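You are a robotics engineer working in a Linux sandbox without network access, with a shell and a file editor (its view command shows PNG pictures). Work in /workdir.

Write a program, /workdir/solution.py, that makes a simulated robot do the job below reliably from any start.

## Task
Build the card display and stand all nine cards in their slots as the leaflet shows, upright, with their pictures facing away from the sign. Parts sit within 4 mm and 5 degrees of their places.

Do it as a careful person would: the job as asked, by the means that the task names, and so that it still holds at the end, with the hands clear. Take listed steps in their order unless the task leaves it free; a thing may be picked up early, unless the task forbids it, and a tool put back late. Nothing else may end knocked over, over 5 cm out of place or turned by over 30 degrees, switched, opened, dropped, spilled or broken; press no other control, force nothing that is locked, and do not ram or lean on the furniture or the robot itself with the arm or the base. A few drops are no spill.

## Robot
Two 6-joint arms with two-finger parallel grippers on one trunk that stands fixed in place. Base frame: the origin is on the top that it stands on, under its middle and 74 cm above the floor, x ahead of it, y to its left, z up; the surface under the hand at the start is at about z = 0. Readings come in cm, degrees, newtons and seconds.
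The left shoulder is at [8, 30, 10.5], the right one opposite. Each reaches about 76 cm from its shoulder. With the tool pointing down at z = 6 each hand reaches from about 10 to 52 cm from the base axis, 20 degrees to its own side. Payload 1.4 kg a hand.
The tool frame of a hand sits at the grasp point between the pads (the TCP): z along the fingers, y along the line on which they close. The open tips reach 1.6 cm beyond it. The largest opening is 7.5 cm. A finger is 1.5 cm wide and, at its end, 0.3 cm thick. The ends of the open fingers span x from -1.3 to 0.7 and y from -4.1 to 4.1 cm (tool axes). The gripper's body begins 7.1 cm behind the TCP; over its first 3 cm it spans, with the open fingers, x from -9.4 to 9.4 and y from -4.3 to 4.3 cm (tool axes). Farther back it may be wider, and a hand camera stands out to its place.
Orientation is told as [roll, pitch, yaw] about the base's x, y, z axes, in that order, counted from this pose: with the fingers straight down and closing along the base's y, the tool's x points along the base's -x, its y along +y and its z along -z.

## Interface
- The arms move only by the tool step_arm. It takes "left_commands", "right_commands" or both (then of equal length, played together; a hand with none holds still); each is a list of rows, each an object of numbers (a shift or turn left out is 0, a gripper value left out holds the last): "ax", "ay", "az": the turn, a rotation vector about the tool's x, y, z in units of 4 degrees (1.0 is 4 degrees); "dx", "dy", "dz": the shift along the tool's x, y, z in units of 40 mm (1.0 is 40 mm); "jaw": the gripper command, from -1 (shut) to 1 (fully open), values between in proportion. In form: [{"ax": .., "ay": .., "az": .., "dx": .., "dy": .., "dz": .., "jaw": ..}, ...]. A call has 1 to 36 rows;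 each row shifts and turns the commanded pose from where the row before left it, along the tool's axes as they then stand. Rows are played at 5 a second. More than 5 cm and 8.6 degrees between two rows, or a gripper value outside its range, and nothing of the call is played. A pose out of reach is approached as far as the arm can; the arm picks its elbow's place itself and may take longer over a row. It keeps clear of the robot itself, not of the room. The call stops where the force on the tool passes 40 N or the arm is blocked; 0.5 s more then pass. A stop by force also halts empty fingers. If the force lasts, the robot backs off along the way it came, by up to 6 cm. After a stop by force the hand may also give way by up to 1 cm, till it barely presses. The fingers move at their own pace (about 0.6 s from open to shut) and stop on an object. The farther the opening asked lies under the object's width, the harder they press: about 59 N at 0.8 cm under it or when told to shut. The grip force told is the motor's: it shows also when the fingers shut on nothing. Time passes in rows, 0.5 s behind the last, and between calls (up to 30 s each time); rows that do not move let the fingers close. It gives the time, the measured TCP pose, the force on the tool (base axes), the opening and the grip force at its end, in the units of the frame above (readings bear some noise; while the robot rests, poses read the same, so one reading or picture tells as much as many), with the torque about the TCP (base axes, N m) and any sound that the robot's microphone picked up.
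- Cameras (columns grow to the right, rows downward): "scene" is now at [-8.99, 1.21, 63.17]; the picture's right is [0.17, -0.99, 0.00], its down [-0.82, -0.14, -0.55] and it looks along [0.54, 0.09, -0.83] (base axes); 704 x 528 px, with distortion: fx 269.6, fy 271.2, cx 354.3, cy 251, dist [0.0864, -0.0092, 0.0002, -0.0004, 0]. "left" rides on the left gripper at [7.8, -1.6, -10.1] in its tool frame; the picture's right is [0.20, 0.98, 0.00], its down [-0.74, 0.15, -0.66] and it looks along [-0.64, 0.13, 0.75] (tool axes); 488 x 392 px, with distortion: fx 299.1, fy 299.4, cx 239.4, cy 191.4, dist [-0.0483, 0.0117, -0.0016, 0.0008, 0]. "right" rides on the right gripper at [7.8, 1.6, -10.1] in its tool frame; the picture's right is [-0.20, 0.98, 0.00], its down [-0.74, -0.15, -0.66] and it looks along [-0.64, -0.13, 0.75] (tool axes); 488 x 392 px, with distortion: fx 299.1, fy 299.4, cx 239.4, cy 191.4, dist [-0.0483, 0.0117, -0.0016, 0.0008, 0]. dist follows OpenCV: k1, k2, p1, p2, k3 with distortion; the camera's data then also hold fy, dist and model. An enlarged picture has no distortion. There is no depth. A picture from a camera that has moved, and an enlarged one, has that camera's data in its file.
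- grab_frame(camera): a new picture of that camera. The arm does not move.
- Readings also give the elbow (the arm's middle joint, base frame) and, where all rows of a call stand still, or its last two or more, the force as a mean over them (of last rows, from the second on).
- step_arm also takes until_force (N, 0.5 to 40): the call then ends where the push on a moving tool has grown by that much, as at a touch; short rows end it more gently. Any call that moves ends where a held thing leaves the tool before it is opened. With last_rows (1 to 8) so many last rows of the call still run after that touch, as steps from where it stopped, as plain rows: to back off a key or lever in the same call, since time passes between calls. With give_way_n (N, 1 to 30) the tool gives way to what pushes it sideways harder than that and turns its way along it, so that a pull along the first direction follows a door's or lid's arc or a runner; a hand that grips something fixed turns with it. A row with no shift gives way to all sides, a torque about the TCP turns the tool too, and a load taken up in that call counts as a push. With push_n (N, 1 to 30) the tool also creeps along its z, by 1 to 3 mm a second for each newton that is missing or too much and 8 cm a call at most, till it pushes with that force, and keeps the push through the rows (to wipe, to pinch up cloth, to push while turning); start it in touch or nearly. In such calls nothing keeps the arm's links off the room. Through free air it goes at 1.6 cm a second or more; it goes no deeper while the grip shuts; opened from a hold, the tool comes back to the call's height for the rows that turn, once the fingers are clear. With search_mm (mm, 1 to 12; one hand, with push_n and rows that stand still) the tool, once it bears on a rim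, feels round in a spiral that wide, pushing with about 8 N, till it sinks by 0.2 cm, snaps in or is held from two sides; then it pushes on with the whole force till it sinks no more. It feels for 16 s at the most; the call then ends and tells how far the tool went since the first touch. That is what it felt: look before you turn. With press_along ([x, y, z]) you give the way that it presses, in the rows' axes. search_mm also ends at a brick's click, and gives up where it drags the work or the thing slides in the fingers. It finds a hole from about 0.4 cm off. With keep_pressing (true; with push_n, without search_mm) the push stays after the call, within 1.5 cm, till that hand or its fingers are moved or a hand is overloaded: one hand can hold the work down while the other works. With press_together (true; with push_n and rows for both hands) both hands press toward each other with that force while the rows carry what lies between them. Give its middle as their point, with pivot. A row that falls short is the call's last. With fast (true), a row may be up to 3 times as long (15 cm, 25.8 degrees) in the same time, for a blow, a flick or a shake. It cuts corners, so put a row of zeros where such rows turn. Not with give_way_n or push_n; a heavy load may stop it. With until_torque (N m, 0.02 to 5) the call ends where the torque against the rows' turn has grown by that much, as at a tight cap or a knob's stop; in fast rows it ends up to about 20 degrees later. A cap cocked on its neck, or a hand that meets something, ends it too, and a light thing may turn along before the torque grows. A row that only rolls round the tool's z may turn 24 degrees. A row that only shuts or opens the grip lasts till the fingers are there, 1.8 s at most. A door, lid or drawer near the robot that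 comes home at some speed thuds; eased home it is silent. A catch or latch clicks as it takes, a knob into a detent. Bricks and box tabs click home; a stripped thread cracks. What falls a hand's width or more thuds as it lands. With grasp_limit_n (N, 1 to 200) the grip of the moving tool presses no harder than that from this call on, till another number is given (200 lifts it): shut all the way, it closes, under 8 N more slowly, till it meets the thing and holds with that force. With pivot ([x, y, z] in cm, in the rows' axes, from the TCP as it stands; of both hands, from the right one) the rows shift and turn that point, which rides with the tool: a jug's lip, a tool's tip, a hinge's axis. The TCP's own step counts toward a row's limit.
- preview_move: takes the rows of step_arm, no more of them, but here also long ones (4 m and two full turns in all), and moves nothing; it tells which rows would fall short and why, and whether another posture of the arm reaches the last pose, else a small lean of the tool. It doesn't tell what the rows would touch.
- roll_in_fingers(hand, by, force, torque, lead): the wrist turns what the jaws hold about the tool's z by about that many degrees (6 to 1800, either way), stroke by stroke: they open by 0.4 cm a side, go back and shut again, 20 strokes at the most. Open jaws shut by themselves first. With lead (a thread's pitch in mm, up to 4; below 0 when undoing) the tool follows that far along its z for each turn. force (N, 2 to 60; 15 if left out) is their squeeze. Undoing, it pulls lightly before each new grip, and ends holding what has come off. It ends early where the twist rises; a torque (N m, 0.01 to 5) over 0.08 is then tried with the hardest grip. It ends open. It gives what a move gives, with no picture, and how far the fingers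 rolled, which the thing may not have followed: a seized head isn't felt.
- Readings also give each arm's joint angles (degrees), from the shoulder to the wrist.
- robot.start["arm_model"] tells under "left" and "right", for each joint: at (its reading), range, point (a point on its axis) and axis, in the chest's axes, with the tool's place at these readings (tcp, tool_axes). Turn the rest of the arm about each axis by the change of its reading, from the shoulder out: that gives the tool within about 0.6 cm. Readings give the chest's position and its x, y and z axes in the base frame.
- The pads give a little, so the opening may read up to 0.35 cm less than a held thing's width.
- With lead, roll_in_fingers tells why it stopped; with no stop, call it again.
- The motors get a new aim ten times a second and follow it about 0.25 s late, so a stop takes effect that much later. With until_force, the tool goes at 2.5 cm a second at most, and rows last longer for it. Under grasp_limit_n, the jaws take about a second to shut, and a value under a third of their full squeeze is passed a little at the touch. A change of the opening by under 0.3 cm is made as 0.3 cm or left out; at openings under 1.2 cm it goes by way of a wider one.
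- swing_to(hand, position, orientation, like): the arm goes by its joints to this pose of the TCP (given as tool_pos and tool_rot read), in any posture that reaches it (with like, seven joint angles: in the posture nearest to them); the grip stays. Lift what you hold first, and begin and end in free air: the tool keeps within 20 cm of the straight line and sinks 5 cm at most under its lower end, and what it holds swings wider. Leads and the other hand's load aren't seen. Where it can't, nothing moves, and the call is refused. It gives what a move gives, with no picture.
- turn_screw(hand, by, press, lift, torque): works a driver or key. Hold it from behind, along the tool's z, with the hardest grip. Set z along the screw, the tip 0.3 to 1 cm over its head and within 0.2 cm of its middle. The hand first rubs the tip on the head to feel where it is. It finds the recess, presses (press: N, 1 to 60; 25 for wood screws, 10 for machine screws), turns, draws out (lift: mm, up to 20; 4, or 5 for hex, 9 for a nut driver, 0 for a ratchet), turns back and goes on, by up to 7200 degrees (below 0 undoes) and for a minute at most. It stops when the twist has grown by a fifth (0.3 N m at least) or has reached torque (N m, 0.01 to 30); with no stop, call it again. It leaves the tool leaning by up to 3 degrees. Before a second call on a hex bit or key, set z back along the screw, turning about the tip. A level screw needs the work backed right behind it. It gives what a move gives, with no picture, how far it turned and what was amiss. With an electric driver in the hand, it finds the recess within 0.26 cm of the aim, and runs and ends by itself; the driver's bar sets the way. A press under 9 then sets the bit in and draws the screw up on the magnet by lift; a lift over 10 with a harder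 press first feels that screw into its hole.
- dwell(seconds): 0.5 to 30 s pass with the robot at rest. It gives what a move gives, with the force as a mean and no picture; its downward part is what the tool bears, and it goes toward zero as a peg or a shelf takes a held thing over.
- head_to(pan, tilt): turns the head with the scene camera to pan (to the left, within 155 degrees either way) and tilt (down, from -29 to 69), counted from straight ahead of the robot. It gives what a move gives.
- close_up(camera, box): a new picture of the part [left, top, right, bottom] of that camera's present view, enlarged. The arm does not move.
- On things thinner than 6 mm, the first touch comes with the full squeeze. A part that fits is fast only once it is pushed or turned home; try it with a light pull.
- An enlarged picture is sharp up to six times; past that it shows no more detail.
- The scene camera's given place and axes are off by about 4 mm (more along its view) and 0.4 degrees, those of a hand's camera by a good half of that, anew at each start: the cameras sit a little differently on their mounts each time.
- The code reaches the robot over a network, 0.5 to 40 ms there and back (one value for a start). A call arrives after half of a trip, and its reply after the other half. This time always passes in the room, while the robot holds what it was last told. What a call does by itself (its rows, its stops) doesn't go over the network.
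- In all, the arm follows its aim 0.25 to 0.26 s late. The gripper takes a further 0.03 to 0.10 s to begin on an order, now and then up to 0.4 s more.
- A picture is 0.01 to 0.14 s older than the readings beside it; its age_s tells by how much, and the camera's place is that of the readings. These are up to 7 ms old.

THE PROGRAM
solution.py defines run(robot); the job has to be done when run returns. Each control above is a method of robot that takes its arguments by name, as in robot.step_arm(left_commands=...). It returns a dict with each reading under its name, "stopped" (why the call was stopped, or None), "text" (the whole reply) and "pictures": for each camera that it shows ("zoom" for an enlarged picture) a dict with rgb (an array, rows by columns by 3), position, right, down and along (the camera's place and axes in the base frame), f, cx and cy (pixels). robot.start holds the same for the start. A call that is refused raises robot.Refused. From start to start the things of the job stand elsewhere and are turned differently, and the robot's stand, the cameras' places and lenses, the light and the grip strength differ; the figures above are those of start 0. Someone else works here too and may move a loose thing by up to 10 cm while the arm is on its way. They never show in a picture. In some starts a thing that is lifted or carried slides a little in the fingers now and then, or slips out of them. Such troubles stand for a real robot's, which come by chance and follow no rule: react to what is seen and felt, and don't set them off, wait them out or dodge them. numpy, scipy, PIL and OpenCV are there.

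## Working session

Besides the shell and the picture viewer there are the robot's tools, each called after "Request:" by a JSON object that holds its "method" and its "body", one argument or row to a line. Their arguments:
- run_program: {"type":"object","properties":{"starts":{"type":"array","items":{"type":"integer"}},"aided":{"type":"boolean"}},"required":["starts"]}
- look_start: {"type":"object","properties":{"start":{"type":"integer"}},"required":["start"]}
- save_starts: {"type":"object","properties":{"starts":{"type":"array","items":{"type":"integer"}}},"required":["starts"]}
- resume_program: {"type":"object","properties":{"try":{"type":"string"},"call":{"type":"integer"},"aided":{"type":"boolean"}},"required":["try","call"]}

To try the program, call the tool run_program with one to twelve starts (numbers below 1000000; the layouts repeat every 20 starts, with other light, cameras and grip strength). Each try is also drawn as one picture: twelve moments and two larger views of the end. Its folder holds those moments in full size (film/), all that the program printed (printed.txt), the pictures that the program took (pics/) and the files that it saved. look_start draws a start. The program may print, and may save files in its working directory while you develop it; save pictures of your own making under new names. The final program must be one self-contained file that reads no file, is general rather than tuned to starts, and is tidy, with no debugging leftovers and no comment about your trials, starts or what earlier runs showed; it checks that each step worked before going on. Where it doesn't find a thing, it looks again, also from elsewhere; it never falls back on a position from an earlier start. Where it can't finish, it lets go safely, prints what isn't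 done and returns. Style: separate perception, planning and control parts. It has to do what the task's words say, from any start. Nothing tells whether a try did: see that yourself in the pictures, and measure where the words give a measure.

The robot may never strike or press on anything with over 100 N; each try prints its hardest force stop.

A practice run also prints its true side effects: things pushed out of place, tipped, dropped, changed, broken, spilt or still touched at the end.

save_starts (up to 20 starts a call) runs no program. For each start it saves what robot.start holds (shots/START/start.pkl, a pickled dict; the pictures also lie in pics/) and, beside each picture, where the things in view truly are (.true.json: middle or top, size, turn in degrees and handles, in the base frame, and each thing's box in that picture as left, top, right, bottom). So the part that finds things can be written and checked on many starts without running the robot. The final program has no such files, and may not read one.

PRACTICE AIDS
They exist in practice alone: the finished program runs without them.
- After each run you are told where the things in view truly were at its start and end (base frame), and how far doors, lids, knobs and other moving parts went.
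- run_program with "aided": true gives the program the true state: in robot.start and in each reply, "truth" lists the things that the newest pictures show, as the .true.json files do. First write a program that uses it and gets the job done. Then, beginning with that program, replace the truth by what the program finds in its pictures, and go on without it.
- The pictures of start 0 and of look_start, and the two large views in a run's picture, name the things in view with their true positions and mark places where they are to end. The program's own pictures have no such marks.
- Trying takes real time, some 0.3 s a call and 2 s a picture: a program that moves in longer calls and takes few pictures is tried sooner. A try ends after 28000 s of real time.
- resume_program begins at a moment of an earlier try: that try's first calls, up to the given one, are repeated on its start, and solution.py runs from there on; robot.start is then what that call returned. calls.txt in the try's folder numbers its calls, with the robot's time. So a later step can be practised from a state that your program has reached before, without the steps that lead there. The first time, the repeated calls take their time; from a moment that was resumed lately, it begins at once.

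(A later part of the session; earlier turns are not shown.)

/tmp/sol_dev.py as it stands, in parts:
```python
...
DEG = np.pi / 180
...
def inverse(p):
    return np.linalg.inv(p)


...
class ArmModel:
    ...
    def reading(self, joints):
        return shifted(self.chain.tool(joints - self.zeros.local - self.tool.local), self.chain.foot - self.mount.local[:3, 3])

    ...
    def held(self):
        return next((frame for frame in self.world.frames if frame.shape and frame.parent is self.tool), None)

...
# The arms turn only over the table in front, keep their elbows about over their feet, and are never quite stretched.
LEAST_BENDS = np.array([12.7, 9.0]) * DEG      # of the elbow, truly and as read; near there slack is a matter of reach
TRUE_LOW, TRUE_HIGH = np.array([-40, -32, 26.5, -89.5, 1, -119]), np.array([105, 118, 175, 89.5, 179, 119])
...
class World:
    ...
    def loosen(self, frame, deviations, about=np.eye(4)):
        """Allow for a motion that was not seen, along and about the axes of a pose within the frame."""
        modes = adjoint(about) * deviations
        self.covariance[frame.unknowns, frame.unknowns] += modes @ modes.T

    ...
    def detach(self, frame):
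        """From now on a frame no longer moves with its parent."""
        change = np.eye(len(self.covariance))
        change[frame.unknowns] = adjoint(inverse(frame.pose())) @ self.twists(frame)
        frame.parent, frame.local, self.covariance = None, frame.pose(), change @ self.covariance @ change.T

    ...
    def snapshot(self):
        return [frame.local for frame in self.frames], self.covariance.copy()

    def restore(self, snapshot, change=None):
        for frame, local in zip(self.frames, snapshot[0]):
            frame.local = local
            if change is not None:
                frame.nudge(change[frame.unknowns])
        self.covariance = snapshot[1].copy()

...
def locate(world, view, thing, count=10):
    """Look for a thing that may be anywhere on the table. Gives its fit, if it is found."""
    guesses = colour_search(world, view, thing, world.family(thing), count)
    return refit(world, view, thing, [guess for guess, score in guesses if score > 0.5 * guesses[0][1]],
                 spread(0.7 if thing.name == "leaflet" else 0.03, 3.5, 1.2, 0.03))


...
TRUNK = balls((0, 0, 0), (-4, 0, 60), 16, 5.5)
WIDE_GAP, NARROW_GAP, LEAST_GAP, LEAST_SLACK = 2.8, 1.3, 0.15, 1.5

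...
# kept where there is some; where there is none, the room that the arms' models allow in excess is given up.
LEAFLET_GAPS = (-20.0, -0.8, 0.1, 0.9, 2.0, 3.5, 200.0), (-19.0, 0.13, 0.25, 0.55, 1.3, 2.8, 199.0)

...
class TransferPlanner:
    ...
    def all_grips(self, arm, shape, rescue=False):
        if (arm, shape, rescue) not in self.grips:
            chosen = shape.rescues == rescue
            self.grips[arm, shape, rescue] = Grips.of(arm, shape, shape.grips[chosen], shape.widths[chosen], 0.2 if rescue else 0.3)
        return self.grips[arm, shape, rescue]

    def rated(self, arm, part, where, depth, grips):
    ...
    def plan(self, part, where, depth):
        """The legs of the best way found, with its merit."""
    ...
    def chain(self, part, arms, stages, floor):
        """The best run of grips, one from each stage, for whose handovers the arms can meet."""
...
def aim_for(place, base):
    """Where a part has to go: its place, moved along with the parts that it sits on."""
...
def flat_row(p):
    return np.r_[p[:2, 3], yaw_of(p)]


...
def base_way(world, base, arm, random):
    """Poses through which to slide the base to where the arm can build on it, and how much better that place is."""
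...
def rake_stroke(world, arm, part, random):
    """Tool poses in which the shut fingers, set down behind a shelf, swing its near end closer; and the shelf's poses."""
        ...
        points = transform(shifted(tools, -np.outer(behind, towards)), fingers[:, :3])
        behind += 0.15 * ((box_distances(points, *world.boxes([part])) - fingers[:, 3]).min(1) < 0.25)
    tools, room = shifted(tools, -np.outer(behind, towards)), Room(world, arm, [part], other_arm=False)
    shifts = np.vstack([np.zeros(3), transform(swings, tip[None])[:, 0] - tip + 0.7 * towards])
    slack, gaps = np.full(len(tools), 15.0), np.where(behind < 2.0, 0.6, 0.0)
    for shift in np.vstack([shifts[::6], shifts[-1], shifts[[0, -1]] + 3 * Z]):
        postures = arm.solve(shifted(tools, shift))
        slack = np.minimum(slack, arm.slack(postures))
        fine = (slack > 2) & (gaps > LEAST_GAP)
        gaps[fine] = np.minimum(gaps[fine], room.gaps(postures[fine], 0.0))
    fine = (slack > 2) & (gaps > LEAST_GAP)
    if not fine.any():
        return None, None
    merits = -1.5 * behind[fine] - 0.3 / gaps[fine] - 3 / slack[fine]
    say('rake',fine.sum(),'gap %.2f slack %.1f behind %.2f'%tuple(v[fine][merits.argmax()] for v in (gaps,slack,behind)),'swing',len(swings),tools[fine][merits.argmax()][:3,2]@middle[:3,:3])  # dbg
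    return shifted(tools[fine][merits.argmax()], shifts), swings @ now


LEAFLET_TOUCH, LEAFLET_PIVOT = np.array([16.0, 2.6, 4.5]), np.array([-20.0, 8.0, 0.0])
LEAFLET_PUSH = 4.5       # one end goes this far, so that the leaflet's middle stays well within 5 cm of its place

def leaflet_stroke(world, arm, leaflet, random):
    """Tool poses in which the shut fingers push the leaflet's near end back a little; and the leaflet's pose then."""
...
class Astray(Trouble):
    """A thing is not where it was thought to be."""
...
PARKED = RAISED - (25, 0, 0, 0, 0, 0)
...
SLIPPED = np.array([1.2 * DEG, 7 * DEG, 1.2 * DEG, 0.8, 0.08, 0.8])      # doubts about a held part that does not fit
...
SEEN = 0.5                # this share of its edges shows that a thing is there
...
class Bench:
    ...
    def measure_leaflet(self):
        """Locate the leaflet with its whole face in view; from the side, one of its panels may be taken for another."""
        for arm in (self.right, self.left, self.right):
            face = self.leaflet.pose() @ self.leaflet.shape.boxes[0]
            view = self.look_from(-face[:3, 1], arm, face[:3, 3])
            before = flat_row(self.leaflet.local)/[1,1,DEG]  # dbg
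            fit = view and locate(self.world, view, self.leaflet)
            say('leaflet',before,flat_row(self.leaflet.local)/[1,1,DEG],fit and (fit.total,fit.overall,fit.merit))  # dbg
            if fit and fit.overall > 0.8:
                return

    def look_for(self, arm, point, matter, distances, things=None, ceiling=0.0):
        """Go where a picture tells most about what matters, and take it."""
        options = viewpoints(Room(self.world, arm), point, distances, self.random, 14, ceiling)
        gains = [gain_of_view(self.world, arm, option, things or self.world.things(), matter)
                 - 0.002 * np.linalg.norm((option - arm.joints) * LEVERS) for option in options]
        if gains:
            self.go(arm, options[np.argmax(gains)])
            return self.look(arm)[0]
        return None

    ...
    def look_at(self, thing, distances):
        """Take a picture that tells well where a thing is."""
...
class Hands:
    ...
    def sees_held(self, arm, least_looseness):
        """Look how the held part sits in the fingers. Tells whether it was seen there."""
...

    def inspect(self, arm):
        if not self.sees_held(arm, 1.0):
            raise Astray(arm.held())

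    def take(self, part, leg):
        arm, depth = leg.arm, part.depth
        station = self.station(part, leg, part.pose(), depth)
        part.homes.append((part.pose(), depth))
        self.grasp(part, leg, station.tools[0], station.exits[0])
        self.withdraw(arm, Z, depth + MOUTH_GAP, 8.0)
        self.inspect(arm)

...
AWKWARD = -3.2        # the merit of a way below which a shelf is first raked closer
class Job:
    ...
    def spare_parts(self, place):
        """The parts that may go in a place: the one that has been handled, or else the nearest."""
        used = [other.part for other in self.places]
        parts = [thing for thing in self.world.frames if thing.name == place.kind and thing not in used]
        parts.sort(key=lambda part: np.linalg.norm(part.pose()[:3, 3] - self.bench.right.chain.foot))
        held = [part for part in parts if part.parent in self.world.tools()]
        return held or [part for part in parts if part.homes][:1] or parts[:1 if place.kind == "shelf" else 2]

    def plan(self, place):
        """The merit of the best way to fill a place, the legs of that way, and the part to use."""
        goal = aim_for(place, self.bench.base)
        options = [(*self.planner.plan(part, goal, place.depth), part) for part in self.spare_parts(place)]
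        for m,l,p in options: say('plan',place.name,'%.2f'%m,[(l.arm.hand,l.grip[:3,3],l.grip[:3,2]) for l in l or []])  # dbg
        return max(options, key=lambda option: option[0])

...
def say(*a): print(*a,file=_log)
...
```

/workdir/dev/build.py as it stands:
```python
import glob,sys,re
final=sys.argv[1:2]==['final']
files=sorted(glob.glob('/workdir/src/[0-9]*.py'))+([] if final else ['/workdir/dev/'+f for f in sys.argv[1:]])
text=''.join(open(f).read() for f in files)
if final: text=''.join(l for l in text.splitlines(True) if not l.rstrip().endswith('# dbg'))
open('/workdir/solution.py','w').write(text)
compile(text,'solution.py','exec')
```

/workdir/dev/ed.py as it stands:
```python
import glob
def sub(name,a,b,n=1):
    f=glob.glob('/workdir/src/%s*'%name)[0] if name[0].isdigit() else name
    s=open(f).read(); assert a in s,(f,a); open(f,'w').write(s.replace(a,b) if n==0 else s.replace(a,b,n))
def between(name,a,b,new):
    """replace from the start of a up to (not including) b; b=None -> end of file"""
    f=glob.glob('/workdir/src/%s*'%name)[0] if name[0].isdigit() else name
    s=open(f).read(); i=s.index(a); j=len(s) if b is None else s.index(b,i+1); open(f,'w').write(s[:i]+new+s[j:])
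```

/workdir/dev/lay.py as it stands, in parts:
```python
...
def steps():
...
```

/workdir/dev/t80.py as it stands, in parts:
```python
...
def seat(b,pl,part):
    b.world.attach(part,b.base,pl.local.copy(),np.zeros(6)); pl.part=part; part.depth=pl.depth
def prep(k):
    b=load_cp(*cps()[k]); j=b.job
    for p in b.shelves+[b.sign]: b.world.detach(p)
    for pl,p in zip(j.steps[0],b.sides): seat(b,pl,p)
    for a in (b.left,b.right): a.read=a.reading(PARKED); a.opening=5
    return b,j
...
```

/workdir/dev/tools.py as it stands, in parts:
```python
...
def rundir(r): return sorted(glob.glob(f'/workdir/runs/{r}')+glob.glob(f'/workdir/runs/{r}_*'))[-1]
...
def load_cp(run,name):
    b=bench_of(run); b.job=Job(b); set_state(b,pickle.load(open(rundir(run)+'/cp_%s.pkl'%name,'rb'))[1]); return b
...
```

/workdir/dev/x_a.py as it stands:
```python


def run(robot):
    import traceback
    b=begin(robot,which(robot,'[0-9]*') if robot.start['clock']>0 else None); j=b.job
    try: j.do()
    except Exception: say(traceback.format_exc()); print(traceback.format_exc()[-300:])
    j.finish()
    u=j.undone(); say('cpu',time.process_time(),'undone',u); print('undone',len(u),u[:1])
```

```bash
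cd /workdir/dev; cat > e7.py <<'E'
from ed import *
sub('40','np.array([12.7, 9.0]) * DEG','np.array([12.7, 16.5]) * DEG')
sub('50','2.8, 1.3, 0.15, 1.5','2.8, 1.3, 0.05, 1.5')
sub('50','(-20.0, -0.8, 0.1, 0.9, 2.0, 3.5, 200.0), (-19.0, 0.13, 0.25,','(-20.0, -0.5, 0.1, 0.9, 2.0, 3.5, 200.0), (-19.0, 0.03, 0.25,')
sub('55','(slack > 2) & (gaps > LEAST_GAP)','(slack > 1.5) & (gaps > 0.15)',0)
sub('55','LEAFLET_PUSH = 4.5 ','LEAFLET_PUSH = 3.5 ')
between('70','            before = flat_row(self.leaflet','    def look_for(','''            before = self.world.snapshot()
            was = flat_row(self.leaflet.local)/[1,1,DEG]  # dbg
            fit = view and locate(self.world, view, self.leaflet)
            say('leaflet',was,flat_row(self.leaflet.local)/[1,1,DEG],fit and (fit.total,fit.overall,fit.merit))  # dbg
            if fit and fit.merit > 30:
                return
            self.world.restore(before)

''')
between('75','    def inspect(self, arm):','    def take(','''    def inspect(self, arm):
        """Make sure how the held part sits in the fingers, if need be with the other hand's camera."""
        part = arm.held()
        if not self.sees_held(arm, 1.0):
            self.world.loosen(part, SLIPPED, inverse(part.local))
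            self.bench.look_at(part, (20, 40))
            say('  other hand',self.bench.matches.get(part))  # dbg
            if self.bench.matches.get(part, 0) < SEEN:
                raise Astray(part)

''')
E
python3 e7.py; cat > t92.py <<'E'
from t80 import *
def story(b,j):
    out=[]
    for part,pl in zip(b.shelves,[s[0] for s in j.steps[1:4]]):
        M,legs,_=j.plan(pl); s='%.1f'%M
        for _ in range(4):
            if M>AWKWARD: break
            way,lies=rake_stroke(b.world,b.right,part,b.random)
            if way is not None: part.local=lies[min(22,len(lies)-1)]; s+='r'
            elif not b.leaflet.homes:
                way,p=leaflet_stroke(b.world,b.right,b.leaflet,b.random); b.leaflet.homes.append(1); b.leaflet.local=p; s+='L'
            else: break
            M,legs,_=j.plan(pl); s+='%.1f'%M
        out.append((s+'/%d'%len(legs or [])).ljust(21)); seat(b,pl,part)
    for pl,p in zip(j.steps[4],b.posts): seat(b,pl,p)
    M,legs,_=j.plan(j.steps[5][0])
    return '|'.join(out)+'|sign %.1f/%d'%(M,len(legs or []))
if __name__=='__main__':
  for k in map(int,sys.argv[2:]):
    b,j=prep(k); m=b.right.mount.local; m[0,3]=b.right.chain.foot[0]+float(sys.argv[1])
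    for a in (b.left,b.right): a.read=a.reading(PARKED)
    print('%2d'%k,story(b,j),flush=True)
E
(python3 t92.py -1.8 0 2 7 8 12 15 16 17 19 > /tmp/o7 2>&1 & sleep 3; python3 t92.py 1 0 2 7 8 12 15 16 17 19 > /tmp/o8 2>&1; wait); cat /tmp/o7 /tmp/o8
```

```text
 0 -9.1L-5.9/3          |-infr-2.5/1          |-infr-4.1r-2.1/1     |sign -4.0/3
 2 -2.7/1               |-infr-2.3/1          |-infL-infr-2.1/1     |sign -4.0/3
 7 -7.8L-2.2/1          |-infr-1.9/1          |-infr-3.1/1          |sign -4.0/3
 8 -7.4L-1.9/1          |-infr-1.6/1          |-infr-3.2/1          |sign -4.0/3
12 -2.5/1               |-infr-2.1/1          |-infr-3.9r-2.1/1     |sign -4.0/3
15 -2.3/1               |-4.9r-1.8/1          |-infr-2.2/1          |sign -4.0/3
16 -2.2/1               |-infr-1.7/1          |-infr-3.1/1          |sign -4.0/3
17 -2.0/1               |-3.4r-1.6/1          |-infr-2.2/1          |sign -4.0/3
19 -2.2/1               |-infr-1.7/1          |-infr-3.2r-2.1/1     |sign -4.0/3
 0 -8.5L-2.8/1          |-infr-2.1/1          |-infr-3.4r-2.1/1     |sign -4.0/3
 2 -2.7/1               |-infr-2.3/1          |-infL-infr-1.9/1     |sign -4.0/3
 7 -7.6L-1.8/1          |-infr-1.6/1          |-infr-2.9/1          |sign -4.0/3
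 8 -7.3L-1.8/1          |-infr-1.6/1          |-infr-3.2/1          |sign -4.0/3
12 -1.9/1               |-infr-1.7/1          |-infr-3.9r-2.1/1     |sign -4.0/3
15 -2.2/1               |-3.4r-1.7/1          |-infr-2.0/1          |sign -4.0/3
16 -2.1/1               |-infr-1.6/1          |-infr-2.9/1          |sign -4.0/3
17 -2.0/1               |-2.8/1               |-infr-1.8/1          |sign -4.0/3
19 -2.0/1               |-infr-1.7/1          |-infr-3.2r-2.1/1     |sign -4.0/3
```

```bash
cd /workdir/dev; python3 - <<'E'
from ed import *
sub('55','LEAFLET_PUSH = 3.5 ','LEAFLET_PUSH = 4.5 ')
sub('55','np.array([16.0, 2.6, 4.5])','np.array([18.0, 2.6, 4.5])')
E
cat > t93.py <<'E'
from t80 import *
def state(run):
    f=glob.glob(rundir(run)+'/cp_set_base*')[0]; b=load_cp(run,f[:-4].split('cp_')[1])
    for p in b.shelves+[b.sign]: b.world.detach(p)
    for a in (b.left,b.right): a.read=a.reading(PARKED); a.opening=5
    return b,b.job
for run in sys.argv[1:]:
  for dist in (37.5,36.0):
    sol_dev.WORK_DISTANCE=dist
    b,j=state(run); way,g=base_way(b.world,b.base,b.right,b.random); b.base.local=way[-1]; out=[]
    for step in j.steps:
        for pl in sorted(step,key=lambda p:-p.local[0,3]):
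            if pl.kind=='shelf':
                part=j.spare_parts(pl)[0]; M=j.planner.rated(b.right,part,aim_for(pl,b.base),pl.depth,j.planner.all_grips(b.right,part.shape)).merits.max(); legs=[1]
            else: M,legs,part=j.plan(pl)
            out.append('%.1f%s'%(-M,"'"*(len(legs or [])-1))); seat(b,pl,part)
    print(run[9:],dist,(flat_row(way[-1])/[1,1,DEG]).round(0),'%.1f'%np.linalg.norm((way[-1][:3,3]-b.right.chain.foot)[:2]),*out,flush=True)
E
(python3 t93.py 047_start48 047_start60 047_start62 > /tmp/o7 2>&1 & sleep 3; python3 t93.py 047_start44 047_start57 046_start53 > /tmp/o8 2>&1; wait); cat /tmp/o7 /tmp/o8
```

```text
48 37.5 [ 40. -12.  60.] 38.6 2.6 2.3' 0.6 0.7 0.7 0.8 0.8 4.0'' 0.8 1.6 1.2 2.9' 2.9' 2.5' 3.5 2.1 2.3
48 36.0 [ 39. -11.  62.] 37.4 1.8 2.3' 0.6 0.7 0.7 0.8 0.8 4.0'' 0.8 2.9' 1.4 2.9' 2.9' 2.5' 3.6 2.1 2.9
60 37.5 [ 41. -16.  52.] 37.8 2.3 2.4' 0.6 0.7 0.7 0.8 0.8 4.0'' 0.8 1.1 1.0 1.8 2.8' 3.0' 2.2 2.0 1.7
60 36.0 [ 40. -15.  54.] 36.7 2.3 2.4' 0.6 0.7 0.7 0.8 0.8 4.0'' 0.8 2.8' 1.1 2.1 2.8' 2.8' 2.3 2.0 2.2
62 37.5 [ 41. -16.  52.] 37.5 2.7' 2.6 0.6 0.7 0.7 0.8 0.8 4.0'' 0.8 1.1 0.8 1.3 2.9' 2.5' 2.2 2.0 1.7
62 36.0 [ 40. -17.  52.] 36.1 2.6 2.3' 0.6 0.7 0.7 0.8 0.9 4.1'' 0.8 1.2 0.8 1.3 2.9' 2.7' 2.2 1.9 1.8
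44 37.5 [ 41. -16.  51.] 37.6 2.4 2.4' 0.6 0.7 0.7 0.8 0.8 4.0'' 0.8 1.0 0.8 1.4 2.9' 2.3' 2.2 1.9 1.7
44 36.0 [ 40. -17.  51.] 36.1 2.4 2.4' 0.6 0.7 0.7 0.8 0.8 4.0'' 0.8 1.1 0.8 1.5 2.9' 2.3' 2.2 1.9 1.8
57 37.5 [ 41. -15.  54.] 37.9 2.5 2.3' 0.6 0.7 0.7 0.8 0.8 4.0'' 0.8 1.2 0.9 1.4 2.6' 2.3' 2.4 2.0 1.8
57 36.0 [ 39. -15.  56.] 36.7 2.4 2.3' 0.6 0.7 0.7 0.8 0.8 4.0'' 0.7 2.7' 0.9 1.6 2.6' 2.3' 2.3 2.0 2.2
53 37.5 [ 40. -14.  56.] 38.0 2.4 2.3' 0.6 0.7 0.7 0.8 0.8 4.0'' 0.8 2.7' 1.0 2.8' 2.6' 2.3' 2.4 1.9 2.3
53 36.0 [ 39. -15.  53.] 35.9 2.4 2.3' 0.6 0.7 0.7 0.8 0.8 4.0'' 0.7 2.7' 0.8 2.8' 2.6' 2.4' 2.3 1.9 2.4
```

```bash
cd /workdir; ls; ls src dev; wc -l src/*; cd dev; python3 build.py x_common.py x_a.py; cd ..; python3 -c "import ast;ast.parse(open('solution.py').read())"; wc solution.py
```

```text
dev
pics
runs
shots
solution.py
src
src_033
src_043
src_046
start0
view
dev:
build.py
chain.py
dims.py
dims2.py
e1.py
e2.py
e3.py
e4.py
e5.py
e6.py
e7.py
ed.py
fr.py
kin.py
lay.py
lg.sh
pl.py
pl2.py
plot.py
r7.pkl
rect.py
sheet.py
show.py
t1.py
t10.py
t11.py
t12.py
t13.py
t14.py
t15.py
t16.py
t17.py
t18.py
t19.py
t2.py
t20.py
t21.py
t22.py
t23.py
t24.py
t25.py
t3.py
t4.py
t5.py
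t6.py
t7.py
t70.py
t71.py
t72.py
t73.py
t74.py
t75.py
t76.py
t77.py
t78.py
t79.py
t8.py
t80.py
t81.py
t82.py
t83.py
t84.py
t85.py
t86.py
t87.py
t88.py
t89.py
t9.py
t90.py
t91.py
t92.py
t93.py
tools.py
vis0.py
x_a.py
x_b.py
x_c.py
x_common.py
x_drag.py
x_leaf.py
x_meas.py
x_meas2.py
x_push.py
x_reach.py
x_servo.py
x_servo2.py
x_servo3.py
x_survey.py

src:
00_head.py
10_geometry.py
20_kit.py
30_kinematics.py
40_perception.py
50_planning.py
55_sliding.py
60_control.py
70_task.py
75_hands.py
80_job.py
    22 src/00_head.py
    70 src/10_geometry.py
   308 src/20_kit.py
   133 src/30_kinematics.py
   773 src/40_perception.py
   550 src/50_planning.py
   160 src/55_sliding.py
   207 src/60_control.py
   267 src/70_task.py
   366 src/75_hands.py
   208 src/80_job.py
  3064 total
  3173  19109 169184 solution.py
```

```bash
cd /workdir; cat src/80_job.py; cat dev/x_common.py dev/x_a.py dev/build.py
```

```text
MOST_SHIFT, MOST_TURN = 0.4, 5 * DEG      # how well a part has to sit
LOOKS_LOWER = 0.1     # a seated part is measured this much too low
AWKWARD = -3.2        # the merit of a way below which a shelf is first raked closer


class Job:
    """The leaflet's steps."""

    def __init__(self, bench):
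        self.bench, self.world, self.driver, self.hands = bench, bench.world, bench.driver, Hands(bench)
        self.planner = TransferPlanner(bench.world, bench.random)
        self.steps = leaflet_steps()
        self.places = [place for step in self.steps for place in step]

    def get_to_know(self):
        """Find the things and learn the arms' errors. If something is moved meanwhile, nothing learnt is trusted."""
        bench = self.bench
        base, white, green, _ = bench.fixtures
        bench.survey()
        for arm, things in ((bench.right, (base, green, base, white, base, green, base, base)),
                            (bench.left, (base, base, white, base, green, white, base, base))):
            for count, thing in enumerate(things):
                bench.calibrate(arm, thing, (TALLEST, 22, 14, 8)[min(count, 3)])
                if bench.disturbed:
                    raise Trouble("things do not stay where they are")
            if arm is bench.right:
                bench.measure_leaflet()
            bench.park(arm)

    def set_base(self):
        """Slide the base to where the right arm reaches all of its places."""
        bench = self.bench
        for _ in range(10):
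            way, gain = base_way(self.world, bench.base, bench.right, bench.random)
            say('base at',flat_row(way[0])/[1,1,DEG],'to',flat_row(way[-1])/[1,1,DEG],gain)  # dbg
            if gain < 1.2:
                return
            self.hands.slide_base(*wall_stroke(self.world, bench.base, way))
            for thing in bench.fixtures[:3]:
                if self.world.doubt_of(np.eye(len(self.world.covariance))[thing.unknowns][3:]) > 0.2:
                    bench.confirm(thing)

    def spare_parts(self, place):
        """The parts that may go in a place: the one that has been handled, or else the nearest."""
        used = [other.part for other in self.places]
        parts = [thing for thing in self.world.frames if thing.name == place.kind and thing not in used]
        parts.sort(key=lambda part: np.linalg.norm(part.pose()[:3, 3] - self.bench.right.chain.foot))
        held = [part for part in parts if part.parent in self.world.tools()]
        return held or [part for part in parts if part.homes][:1] or parts[:1 if place.kind == "shelf" else 2]

    def plan(self, place):
        """The merit of the best way to fill a place, the legs of that way, and the part to use."""
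        goal = aim_for(place, self.bench.base)
        options = [(*self.planner.plan(part, goal, place.depth), part) for part in self.spare_parts(place)]
        for m,l,p in options: say('plan',place.name,'%.2f'%m,[(l.arm.hand,l.grip[:3,3],l.grip[:3,2]) for l in l or []])  # dbg
        return max(options, key=lambda option: option[0])

    def make_room(self, shelf):
        """Rake a shelf closer to the right arm, or else push the leaflet out of its way. Tells whether either was done."""
        bench, arm = self.bench, self.bench.right
        way, lies = rake_stroke(self.world, arm, shelf, bench.random)
        if way is not None:
            self.hands.rake(arm, shelf, way, lies)
        elif not bench.leaflet.homes:
            way, pushed = leaflet_stroke(self.world, arm, bench.leaflet, bench.random)
            if way is not None:
                self.hands.push_leaflet(arm, way, pushed)
        return way is not None

    def fill(self, place):
        merit, legs, part = self.plan(place)
        for _ in range(4):
            if place.kind != "shelf" or merit > AWKWARD or part.parent or not self.make_room(part):
                break
            merit, legs, part = self.plan(place)
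        if not legs:
            raise Trouble(f"there is no way to bring the {place.name}")
        leg = legs[0]
        try:
            if not leg.arm.held():
                self.hands.take(part, leg)
            for giver, leg in zip(legs, legs[1:]):
                self.hands.hand_over(giver.arm, leg)
            self.hands.put_in(leg.arm, place)
        except Trouble as trouble:
            if not isinstance(trouble, Astray):
                self.planner.failures.append((part, leg))
            raise

    def offset(self, place):
        """How a part's middle stands to where it belongs. No part sits too low; it only looks so."""
        middle = pose(place.part.shape.middle)
        off = inverse(self.bench.base.pose() @ place.local @ middle) @ place.part.pose() @ middle
        off[2, 3] = max(off[2, 3] + LOOKS_LOWER, 0.0)
        return off

    def fault(self, place):
        """How far a part is from its place, as a share of what the task allows."""
        off = self.offset(place)
        say('  sits',place.name,'%.2f'%self.bench.matches.get(place.part,0),off[:3,3],turn_of(off)/DEG)  # dbg
        return max(np.linalg.norm(off[:3, 3]) / MOST_SHIFT, np.arccos(min(off[2, 2], 1)) / MOST_TURN)

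    def only_leans(self, place):
        """Whether a card is well down in its slot, and would be right if it stood upright."""
        off = self.offset(place)
        return (place.part in self.bench.cards and np.hypot(off[0, 3], off[2, 3]) < 0.7 * MOST_SHIFT
                and abs(off[0, 2]) < 0.6 * MOST_TURN and abs(off[1, 3]) < 0.9)

    def mend(self, place):
        """Push a card upright, or seat a part anew. If that does not work, the place is open again."""
        part, seat, leg = place.part, aim_for(place, self.bench.base), None
        try:
            if self.only_leans(place):
                leg = self.planner.best_leg(part, push_stroke(part, seat), place.depth, pushing)
                say('straighten',place.name,leg and (leg.arm.hand,leg.grip[:3,3],leg.grip[:3,2]))  # dbg
                if leg:
                    self.hands.straighten(part, leg, place)
                    return
            if self.fault(place) > 3:
                place.part = None
                return
            off = inverse(seat) @ part.pose()
            for share in (0.55, 0.2):
                where = seat @ pose(off[:3, 3], turn_of(off) * (share, 1, 1))
                leg = self.planner.best_leg(part, [where], place.depth)
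                say('reseat',place.name,leg and (leg.arm.hand,leg.grip[:3,3],leg.grip[:3,2]))  # dbg
                if leg:
                    self.hands.reseat(part, leg, place, where)
                    return
        except Trouble as trouble:
            self.planner.failures.append((part, leg))
            self.recover(trouble)

    def complete(self, step, may_lean=False):
        """Fill a step's places until a fresh look shows that its parts sit well. Tells whether any had to be mended."""
        for attempt in range(6):
            for place in sorted(step, key=lambda place: -place.local[0, 3]):
                if not place.part:
                    self.persist(self.fill, place)
            self.persist(self.bench.examine, [place.part for place in step])
            faulty = [place for place in step
                      if self.fault(place) > 0.78 + 0.04 * attempt and not (may_lean and self.only_leans(place))]
            if not faulty or attempt == 5:
                return attempt > 0
            for place in faulty:
                self.mend(place)

    def recover(self, trouble):
        say('TROUBLE',type(trouble).__name__,trouble)  # dbg
        arms = self.world.arms.values()
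        astray = isinstance(trouble, Astray) and trouble.thing.parent not in self.world.tools()
        for arm in arms:
            self.driver.anchor(arm)
        for arm in arms:
            self.hands.check_grip(arm)
        if astray:
            self.bench.confirm(trouble.thing)

    def persist(self, action, *arguments):
        """Do a step, and deal with what goes wrong, until it has worked."""
        for _ in range(5):
            try:
                return action(*arguments)
            except Trouble as trouble:
                self.recover(trouble)
        return action(*arguments)

    def do(self):
        bench = self.bench
        if not bench.base.known:
            self.persist(self.get_to_know)
        if not any(place.part for place in self.places):
            self.persist(self.set_base)
        for part in bench.shelves + [bench.sign]:
            if part.parent is bench.green_tray:
                self.world.detach(part)
        for step in self.steps:
            if not all(place.part for place in step):
                self.complete(step, may_lean=True)
        for _ in range(4):
            if not any([self.complete(row) for row in self.steps[-3:]]):
                break

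    def finish(self):
        """Lay down whatever is still held, and take the hands clear."""
        for arm in self.world.arms.values():
            try:
                if arm.held():
                    self.hands.put_down(arm)
                self.bench.park(arm)
            except Trouble as trouble:
                print(f"The {arm.hand} arm stays where it is: {trouble}.")

    def undone(self):
        return [place.name for place in self.places if not place.part or self.fault(place) > 1]


def run(robot):
    job = Job(Bench(robot))
    try:
        job.do()
    except Trouble as trouble:
        print(f"Giving up: {trouble}.")
    job.finish()
    undone = job.undone()
    print(f"Not done: {', '.join(undone)}." if undone else "The display is built and all nine cards stand in it.")


import pickle, time, os, sys
np.set_printoptions(precision=2, suppress=True, linewidth=220)
_log=open('log.txt','w',buffering=1) if os.path.basename(os.path.dirname(os.getcwd()))=='runs' else sys.stdout
def say(*a): print(*a,file=_log)
def overlay(world,view,things=None,s=1.5):
    im=cv2.resize(np.clip(view.rgb[:,:,::-1],0,255).astype(np.uint8),None,fx=s,fy=s,interpolation=cv2.INTER_CUBIC)
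    things=things or world.things()
    if not things: return im
    sm=Samples(world,view,things,4.0)
    if len(sm.rows)==0: return im
    off,st=sm.candidates(2.0);f=(st*(np.abs(off)<1)).max(1)
    for p,k,w in zip(sm.pixels,f,sm.weight):
        cv2.circle(im,tuple(np.rint(((p+.5)*s-.5)*8).astype(int)),6,(0,255,0) if k>.4 else (0,255,255) if k>.2 else (255,0,255) if w>.4 else (255,160,0),-1,cv2.LINE_AA,3)
    return im
def state_of(b):
    w=b.world
    return dict(frames=[(f.name,w.frames.index(f.parent) if f.parent else None,f.local.copy(),f.known) for f in w.frames],cov=w.covariance.copy(),depths=[f.depth for f in w.frames],widths=[f.width for f in w.frames],homes=[list(f.homes) for f in w.frames],places=[w.frames.index(p.part) if p.part else None for p in b.job.places] if hasattr(b,'job') else [],sags={h:(b.driver.sags[a].samples,b.driver.sags[a].weights) for h,a in w.arms.items()},
                arms={h:(a.read.copy(),a.opening,a.balance.copy(),b.driver.commands[a].copy(),a.given_camera) for h,a in w.arms.items()})
def set_state(b,s):
    w=b.world
    for f,(n,p,l,k) in zip(w.frames,s['frames']): f.name,f.parent,f.local,f.known=n,(None if p is None else w.frames[p]),l,k
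    w.covariance=s['cov'].copy()
    for f,d in zip(w.frames,s.get('depths',[])): f.depth=d
    for f,d in zip(w.frames,s.get('widths',[])): f.width=d
    for f,d in zip(w.frames,s.get('homes',[])): f.homes=d
    if hasattr(b,'job'):
        for p,k in zip(b.job.places,s.get('places',[])): p.part=None if k is None else w.frames[k]
    for h,v in s.get('sags',{}).items(): g=b.driver.sags[w.arms[h]]; g.samples,g.weights=v
    for h,a in w.arms.items(): a.read,a.opening,a.balance,b.driver.commands[a],a.given_camera=s['arms'][h]
class Counted:
    def __init__(s,robot): s._r,s.n,s.start,s.Refused=robot,0,robot.start,robot.Refused
    def __getattr__(s,name):
        def call(**k):
            r=getattr(s._r,name)(**k); s.n+=1; return r
        return call
_look=Bench.look
def look(self,arm,*a,**k):
    os.makedirs('looks',exist_ok=True)
    pic=self.driver.picture; keep={}
    def picture(*a,**k):
        p=pic(*a,**k); keep['p']=p; keep['s']=state_of(self); return p
    self.driver.picture=picture
    r=_look(self,arm,*a,**k); self.driver.picture=pic
    n=self.driver.robot.n
    p=dict(keep['p']); p['rgb']=cv2.imencode('.png',p['rgb'])[1]
    s1=state_of(self); s1['cov']=None; keep['s']['cov']=keep['s']['cov'].astype(np.float32)
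    pickle.dump((arm.hand,keep['s'],s1,p),open('looks/%03d.pkl'%n,'wb'))
    say('  [%d] look'%n,arm.hand,'z%.1f'%(r[0].focal[0]/arm.lens.focal[0]),' '.join('%s %d/%.2f%s'%(g.name,f.total,f.overall,'' if f.good else 'X') for g,f in r[1].items() if f.total>5))
    return r
Bench.look=look
def checkpoint(b,name):
    b.driver.set_fingers(b.right,None)
    pickle.dump((b.driver.robot.n,state_of(b)),open('cp_%s.pkl'%name,'wb')); say('checkpoint',name,b.driver.robot.n)
def begin(robot,resume=None):
    robot=Counted(robot)
    if resume:
        run,name=resume
        robot.start=pickle.load(open(f'/workdir/runs/{run}/start.pkl','rb'))
    pickle.dump(robot.start,open('start.pkl','wb'))
    b=Bench(robot); b.job=Job(b)
    if resume:
        robot.n,s=pickle.load(open(f'/workdir/runs/{run}/cp_{name}.pkl','rb')); set_state(b,s)
    return b
def report(b):
    say([(g.name,g.local[:2,3],round(yaw_of(g.local)/DEG,1)) for g in b.fixtures])
    for a in b.world.arms.values(): say(a.hand,a.zeros.local,a.mount.local[:3,3]-a.chain.foot,turn_of(a.mount.local)/DEG,(inverse(a.given_camera)@a.camera.local)[:3,3],np.sqrt(np.diag(b.world.covariance))[a.camera.unknowns][3:])
def off_of(h,part,place):
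    o=inverse(aim_for(place,h.bench.base))@part.pose(); return o[:3,3],np.round(turn_of(o)/DEG,1)
def which(robot,pattern):
    """(run, checkpoint) whose saved readings match robot.start."""
    import glob
    q=np.r_[robot.start['right_tool_pos'],robot.start['left_tool_pos']]; best=(1e9,None)
    for f in glob.glob('/workdir/runs/%s/cp_*.pkl'%pattern):
        run=f.split('/')[-2]; s=pickle.load(open(f,'rb'))[1]
        if s['arms']['left'][0].shape!=(4,4): continue
        e=np.abs(q-np.concatenate([s['arms'][h][0][:3,3] for h in ('right','left')])).max()-1e-5*int(run[:3])
        best=min(best,(e,(run,os.path.basename(f)[3:-4])))
    say('resume',best); return best[1]
def _after(cls,name):
    f=getattr(cls,name)
    def g(self,*a,**k):
        say('>',name,'t=%.0f'%time.process_time()); r=f(self,*a,**k); b=self.bench
        if isinstance(b.driver.robot,Counted): checkpoint(b,'%s%d'%(name,b.driver.robot.n+1))
        return r
    setattr(cls,name,g)
for _c,_n in ((Hands,'take'),(Hands,'hand_over'),(Job,'fill'),(Job,'mend'),(Job,'set_base'),(Job,'get_to_know')): _after(_c,_n)
_play=Driver.play; PLAYS=[]
def play(self,arm,commands,*a,**k):
    q0,c0=arm.joints.copy(),self.commands[arm].copy()
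    try: return _play(self,arm,commands,*a,**k)
    finally:
        if isinstance(self.robot,Counted):
            h=arm.held(); f=sys._getframe(1)
            pickle.dump(dict(n=self.robot.n,hand=arm.hand,by=f.f_code.co_name+'<'+f.f_back.f_code.co_name,q0=q0,c0=c0,q=arm.joints.copy(),c=np.array(commands)[-8:],held=h and h.name,sag=self.sags[arm].at(arm.joints),lead=self.lead(arm,arm.joints),force=LAST.get(arm.hand+'_contact_force'),torque=LAST.get(arm.hand+'_torque'),ja=LAST.get(arm.hand+'_joint angles'),text=LAST.get('text')),open('plays.pkl','ab'))
Driver.play=play
_note=Driver.note; LAST={}
def note(self,reply): LAST.update({k:v for k,v in reply.items() if k!='pictures'}); return _note(self,reply)
Driver.note=note


def run(robot):
    import traceback
    b=begin(robot,which(robot,'[0-9]*') if robot.start['clock']>0 else None); j=b.job
    try: j.do()
    except Exception: say(traceback.format_exc()); print(traceback.format_exc()[-300:])
    j.finish()
    u=j.undone(); say('cpu',time.process_time(),'undone',u); print('undone',len(u),u[:1])
import glob,sys,re
final=sys.argv[1:2]==['final']
files=sorted(glob.glob('/workdir/src/[0-9]*.py'))+([] if final else ['/workdir/dev/'+f for f in sys.argv[1:]])
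text=''.join(open(f).read() for f in files)
if final: text=''.join(l for l in text.splitlines(True) if not l.rstrip().endswith('# dbg'))
open('/workdir/solution.py','w').write(text)
compile(text,'solution.py','exec')
```

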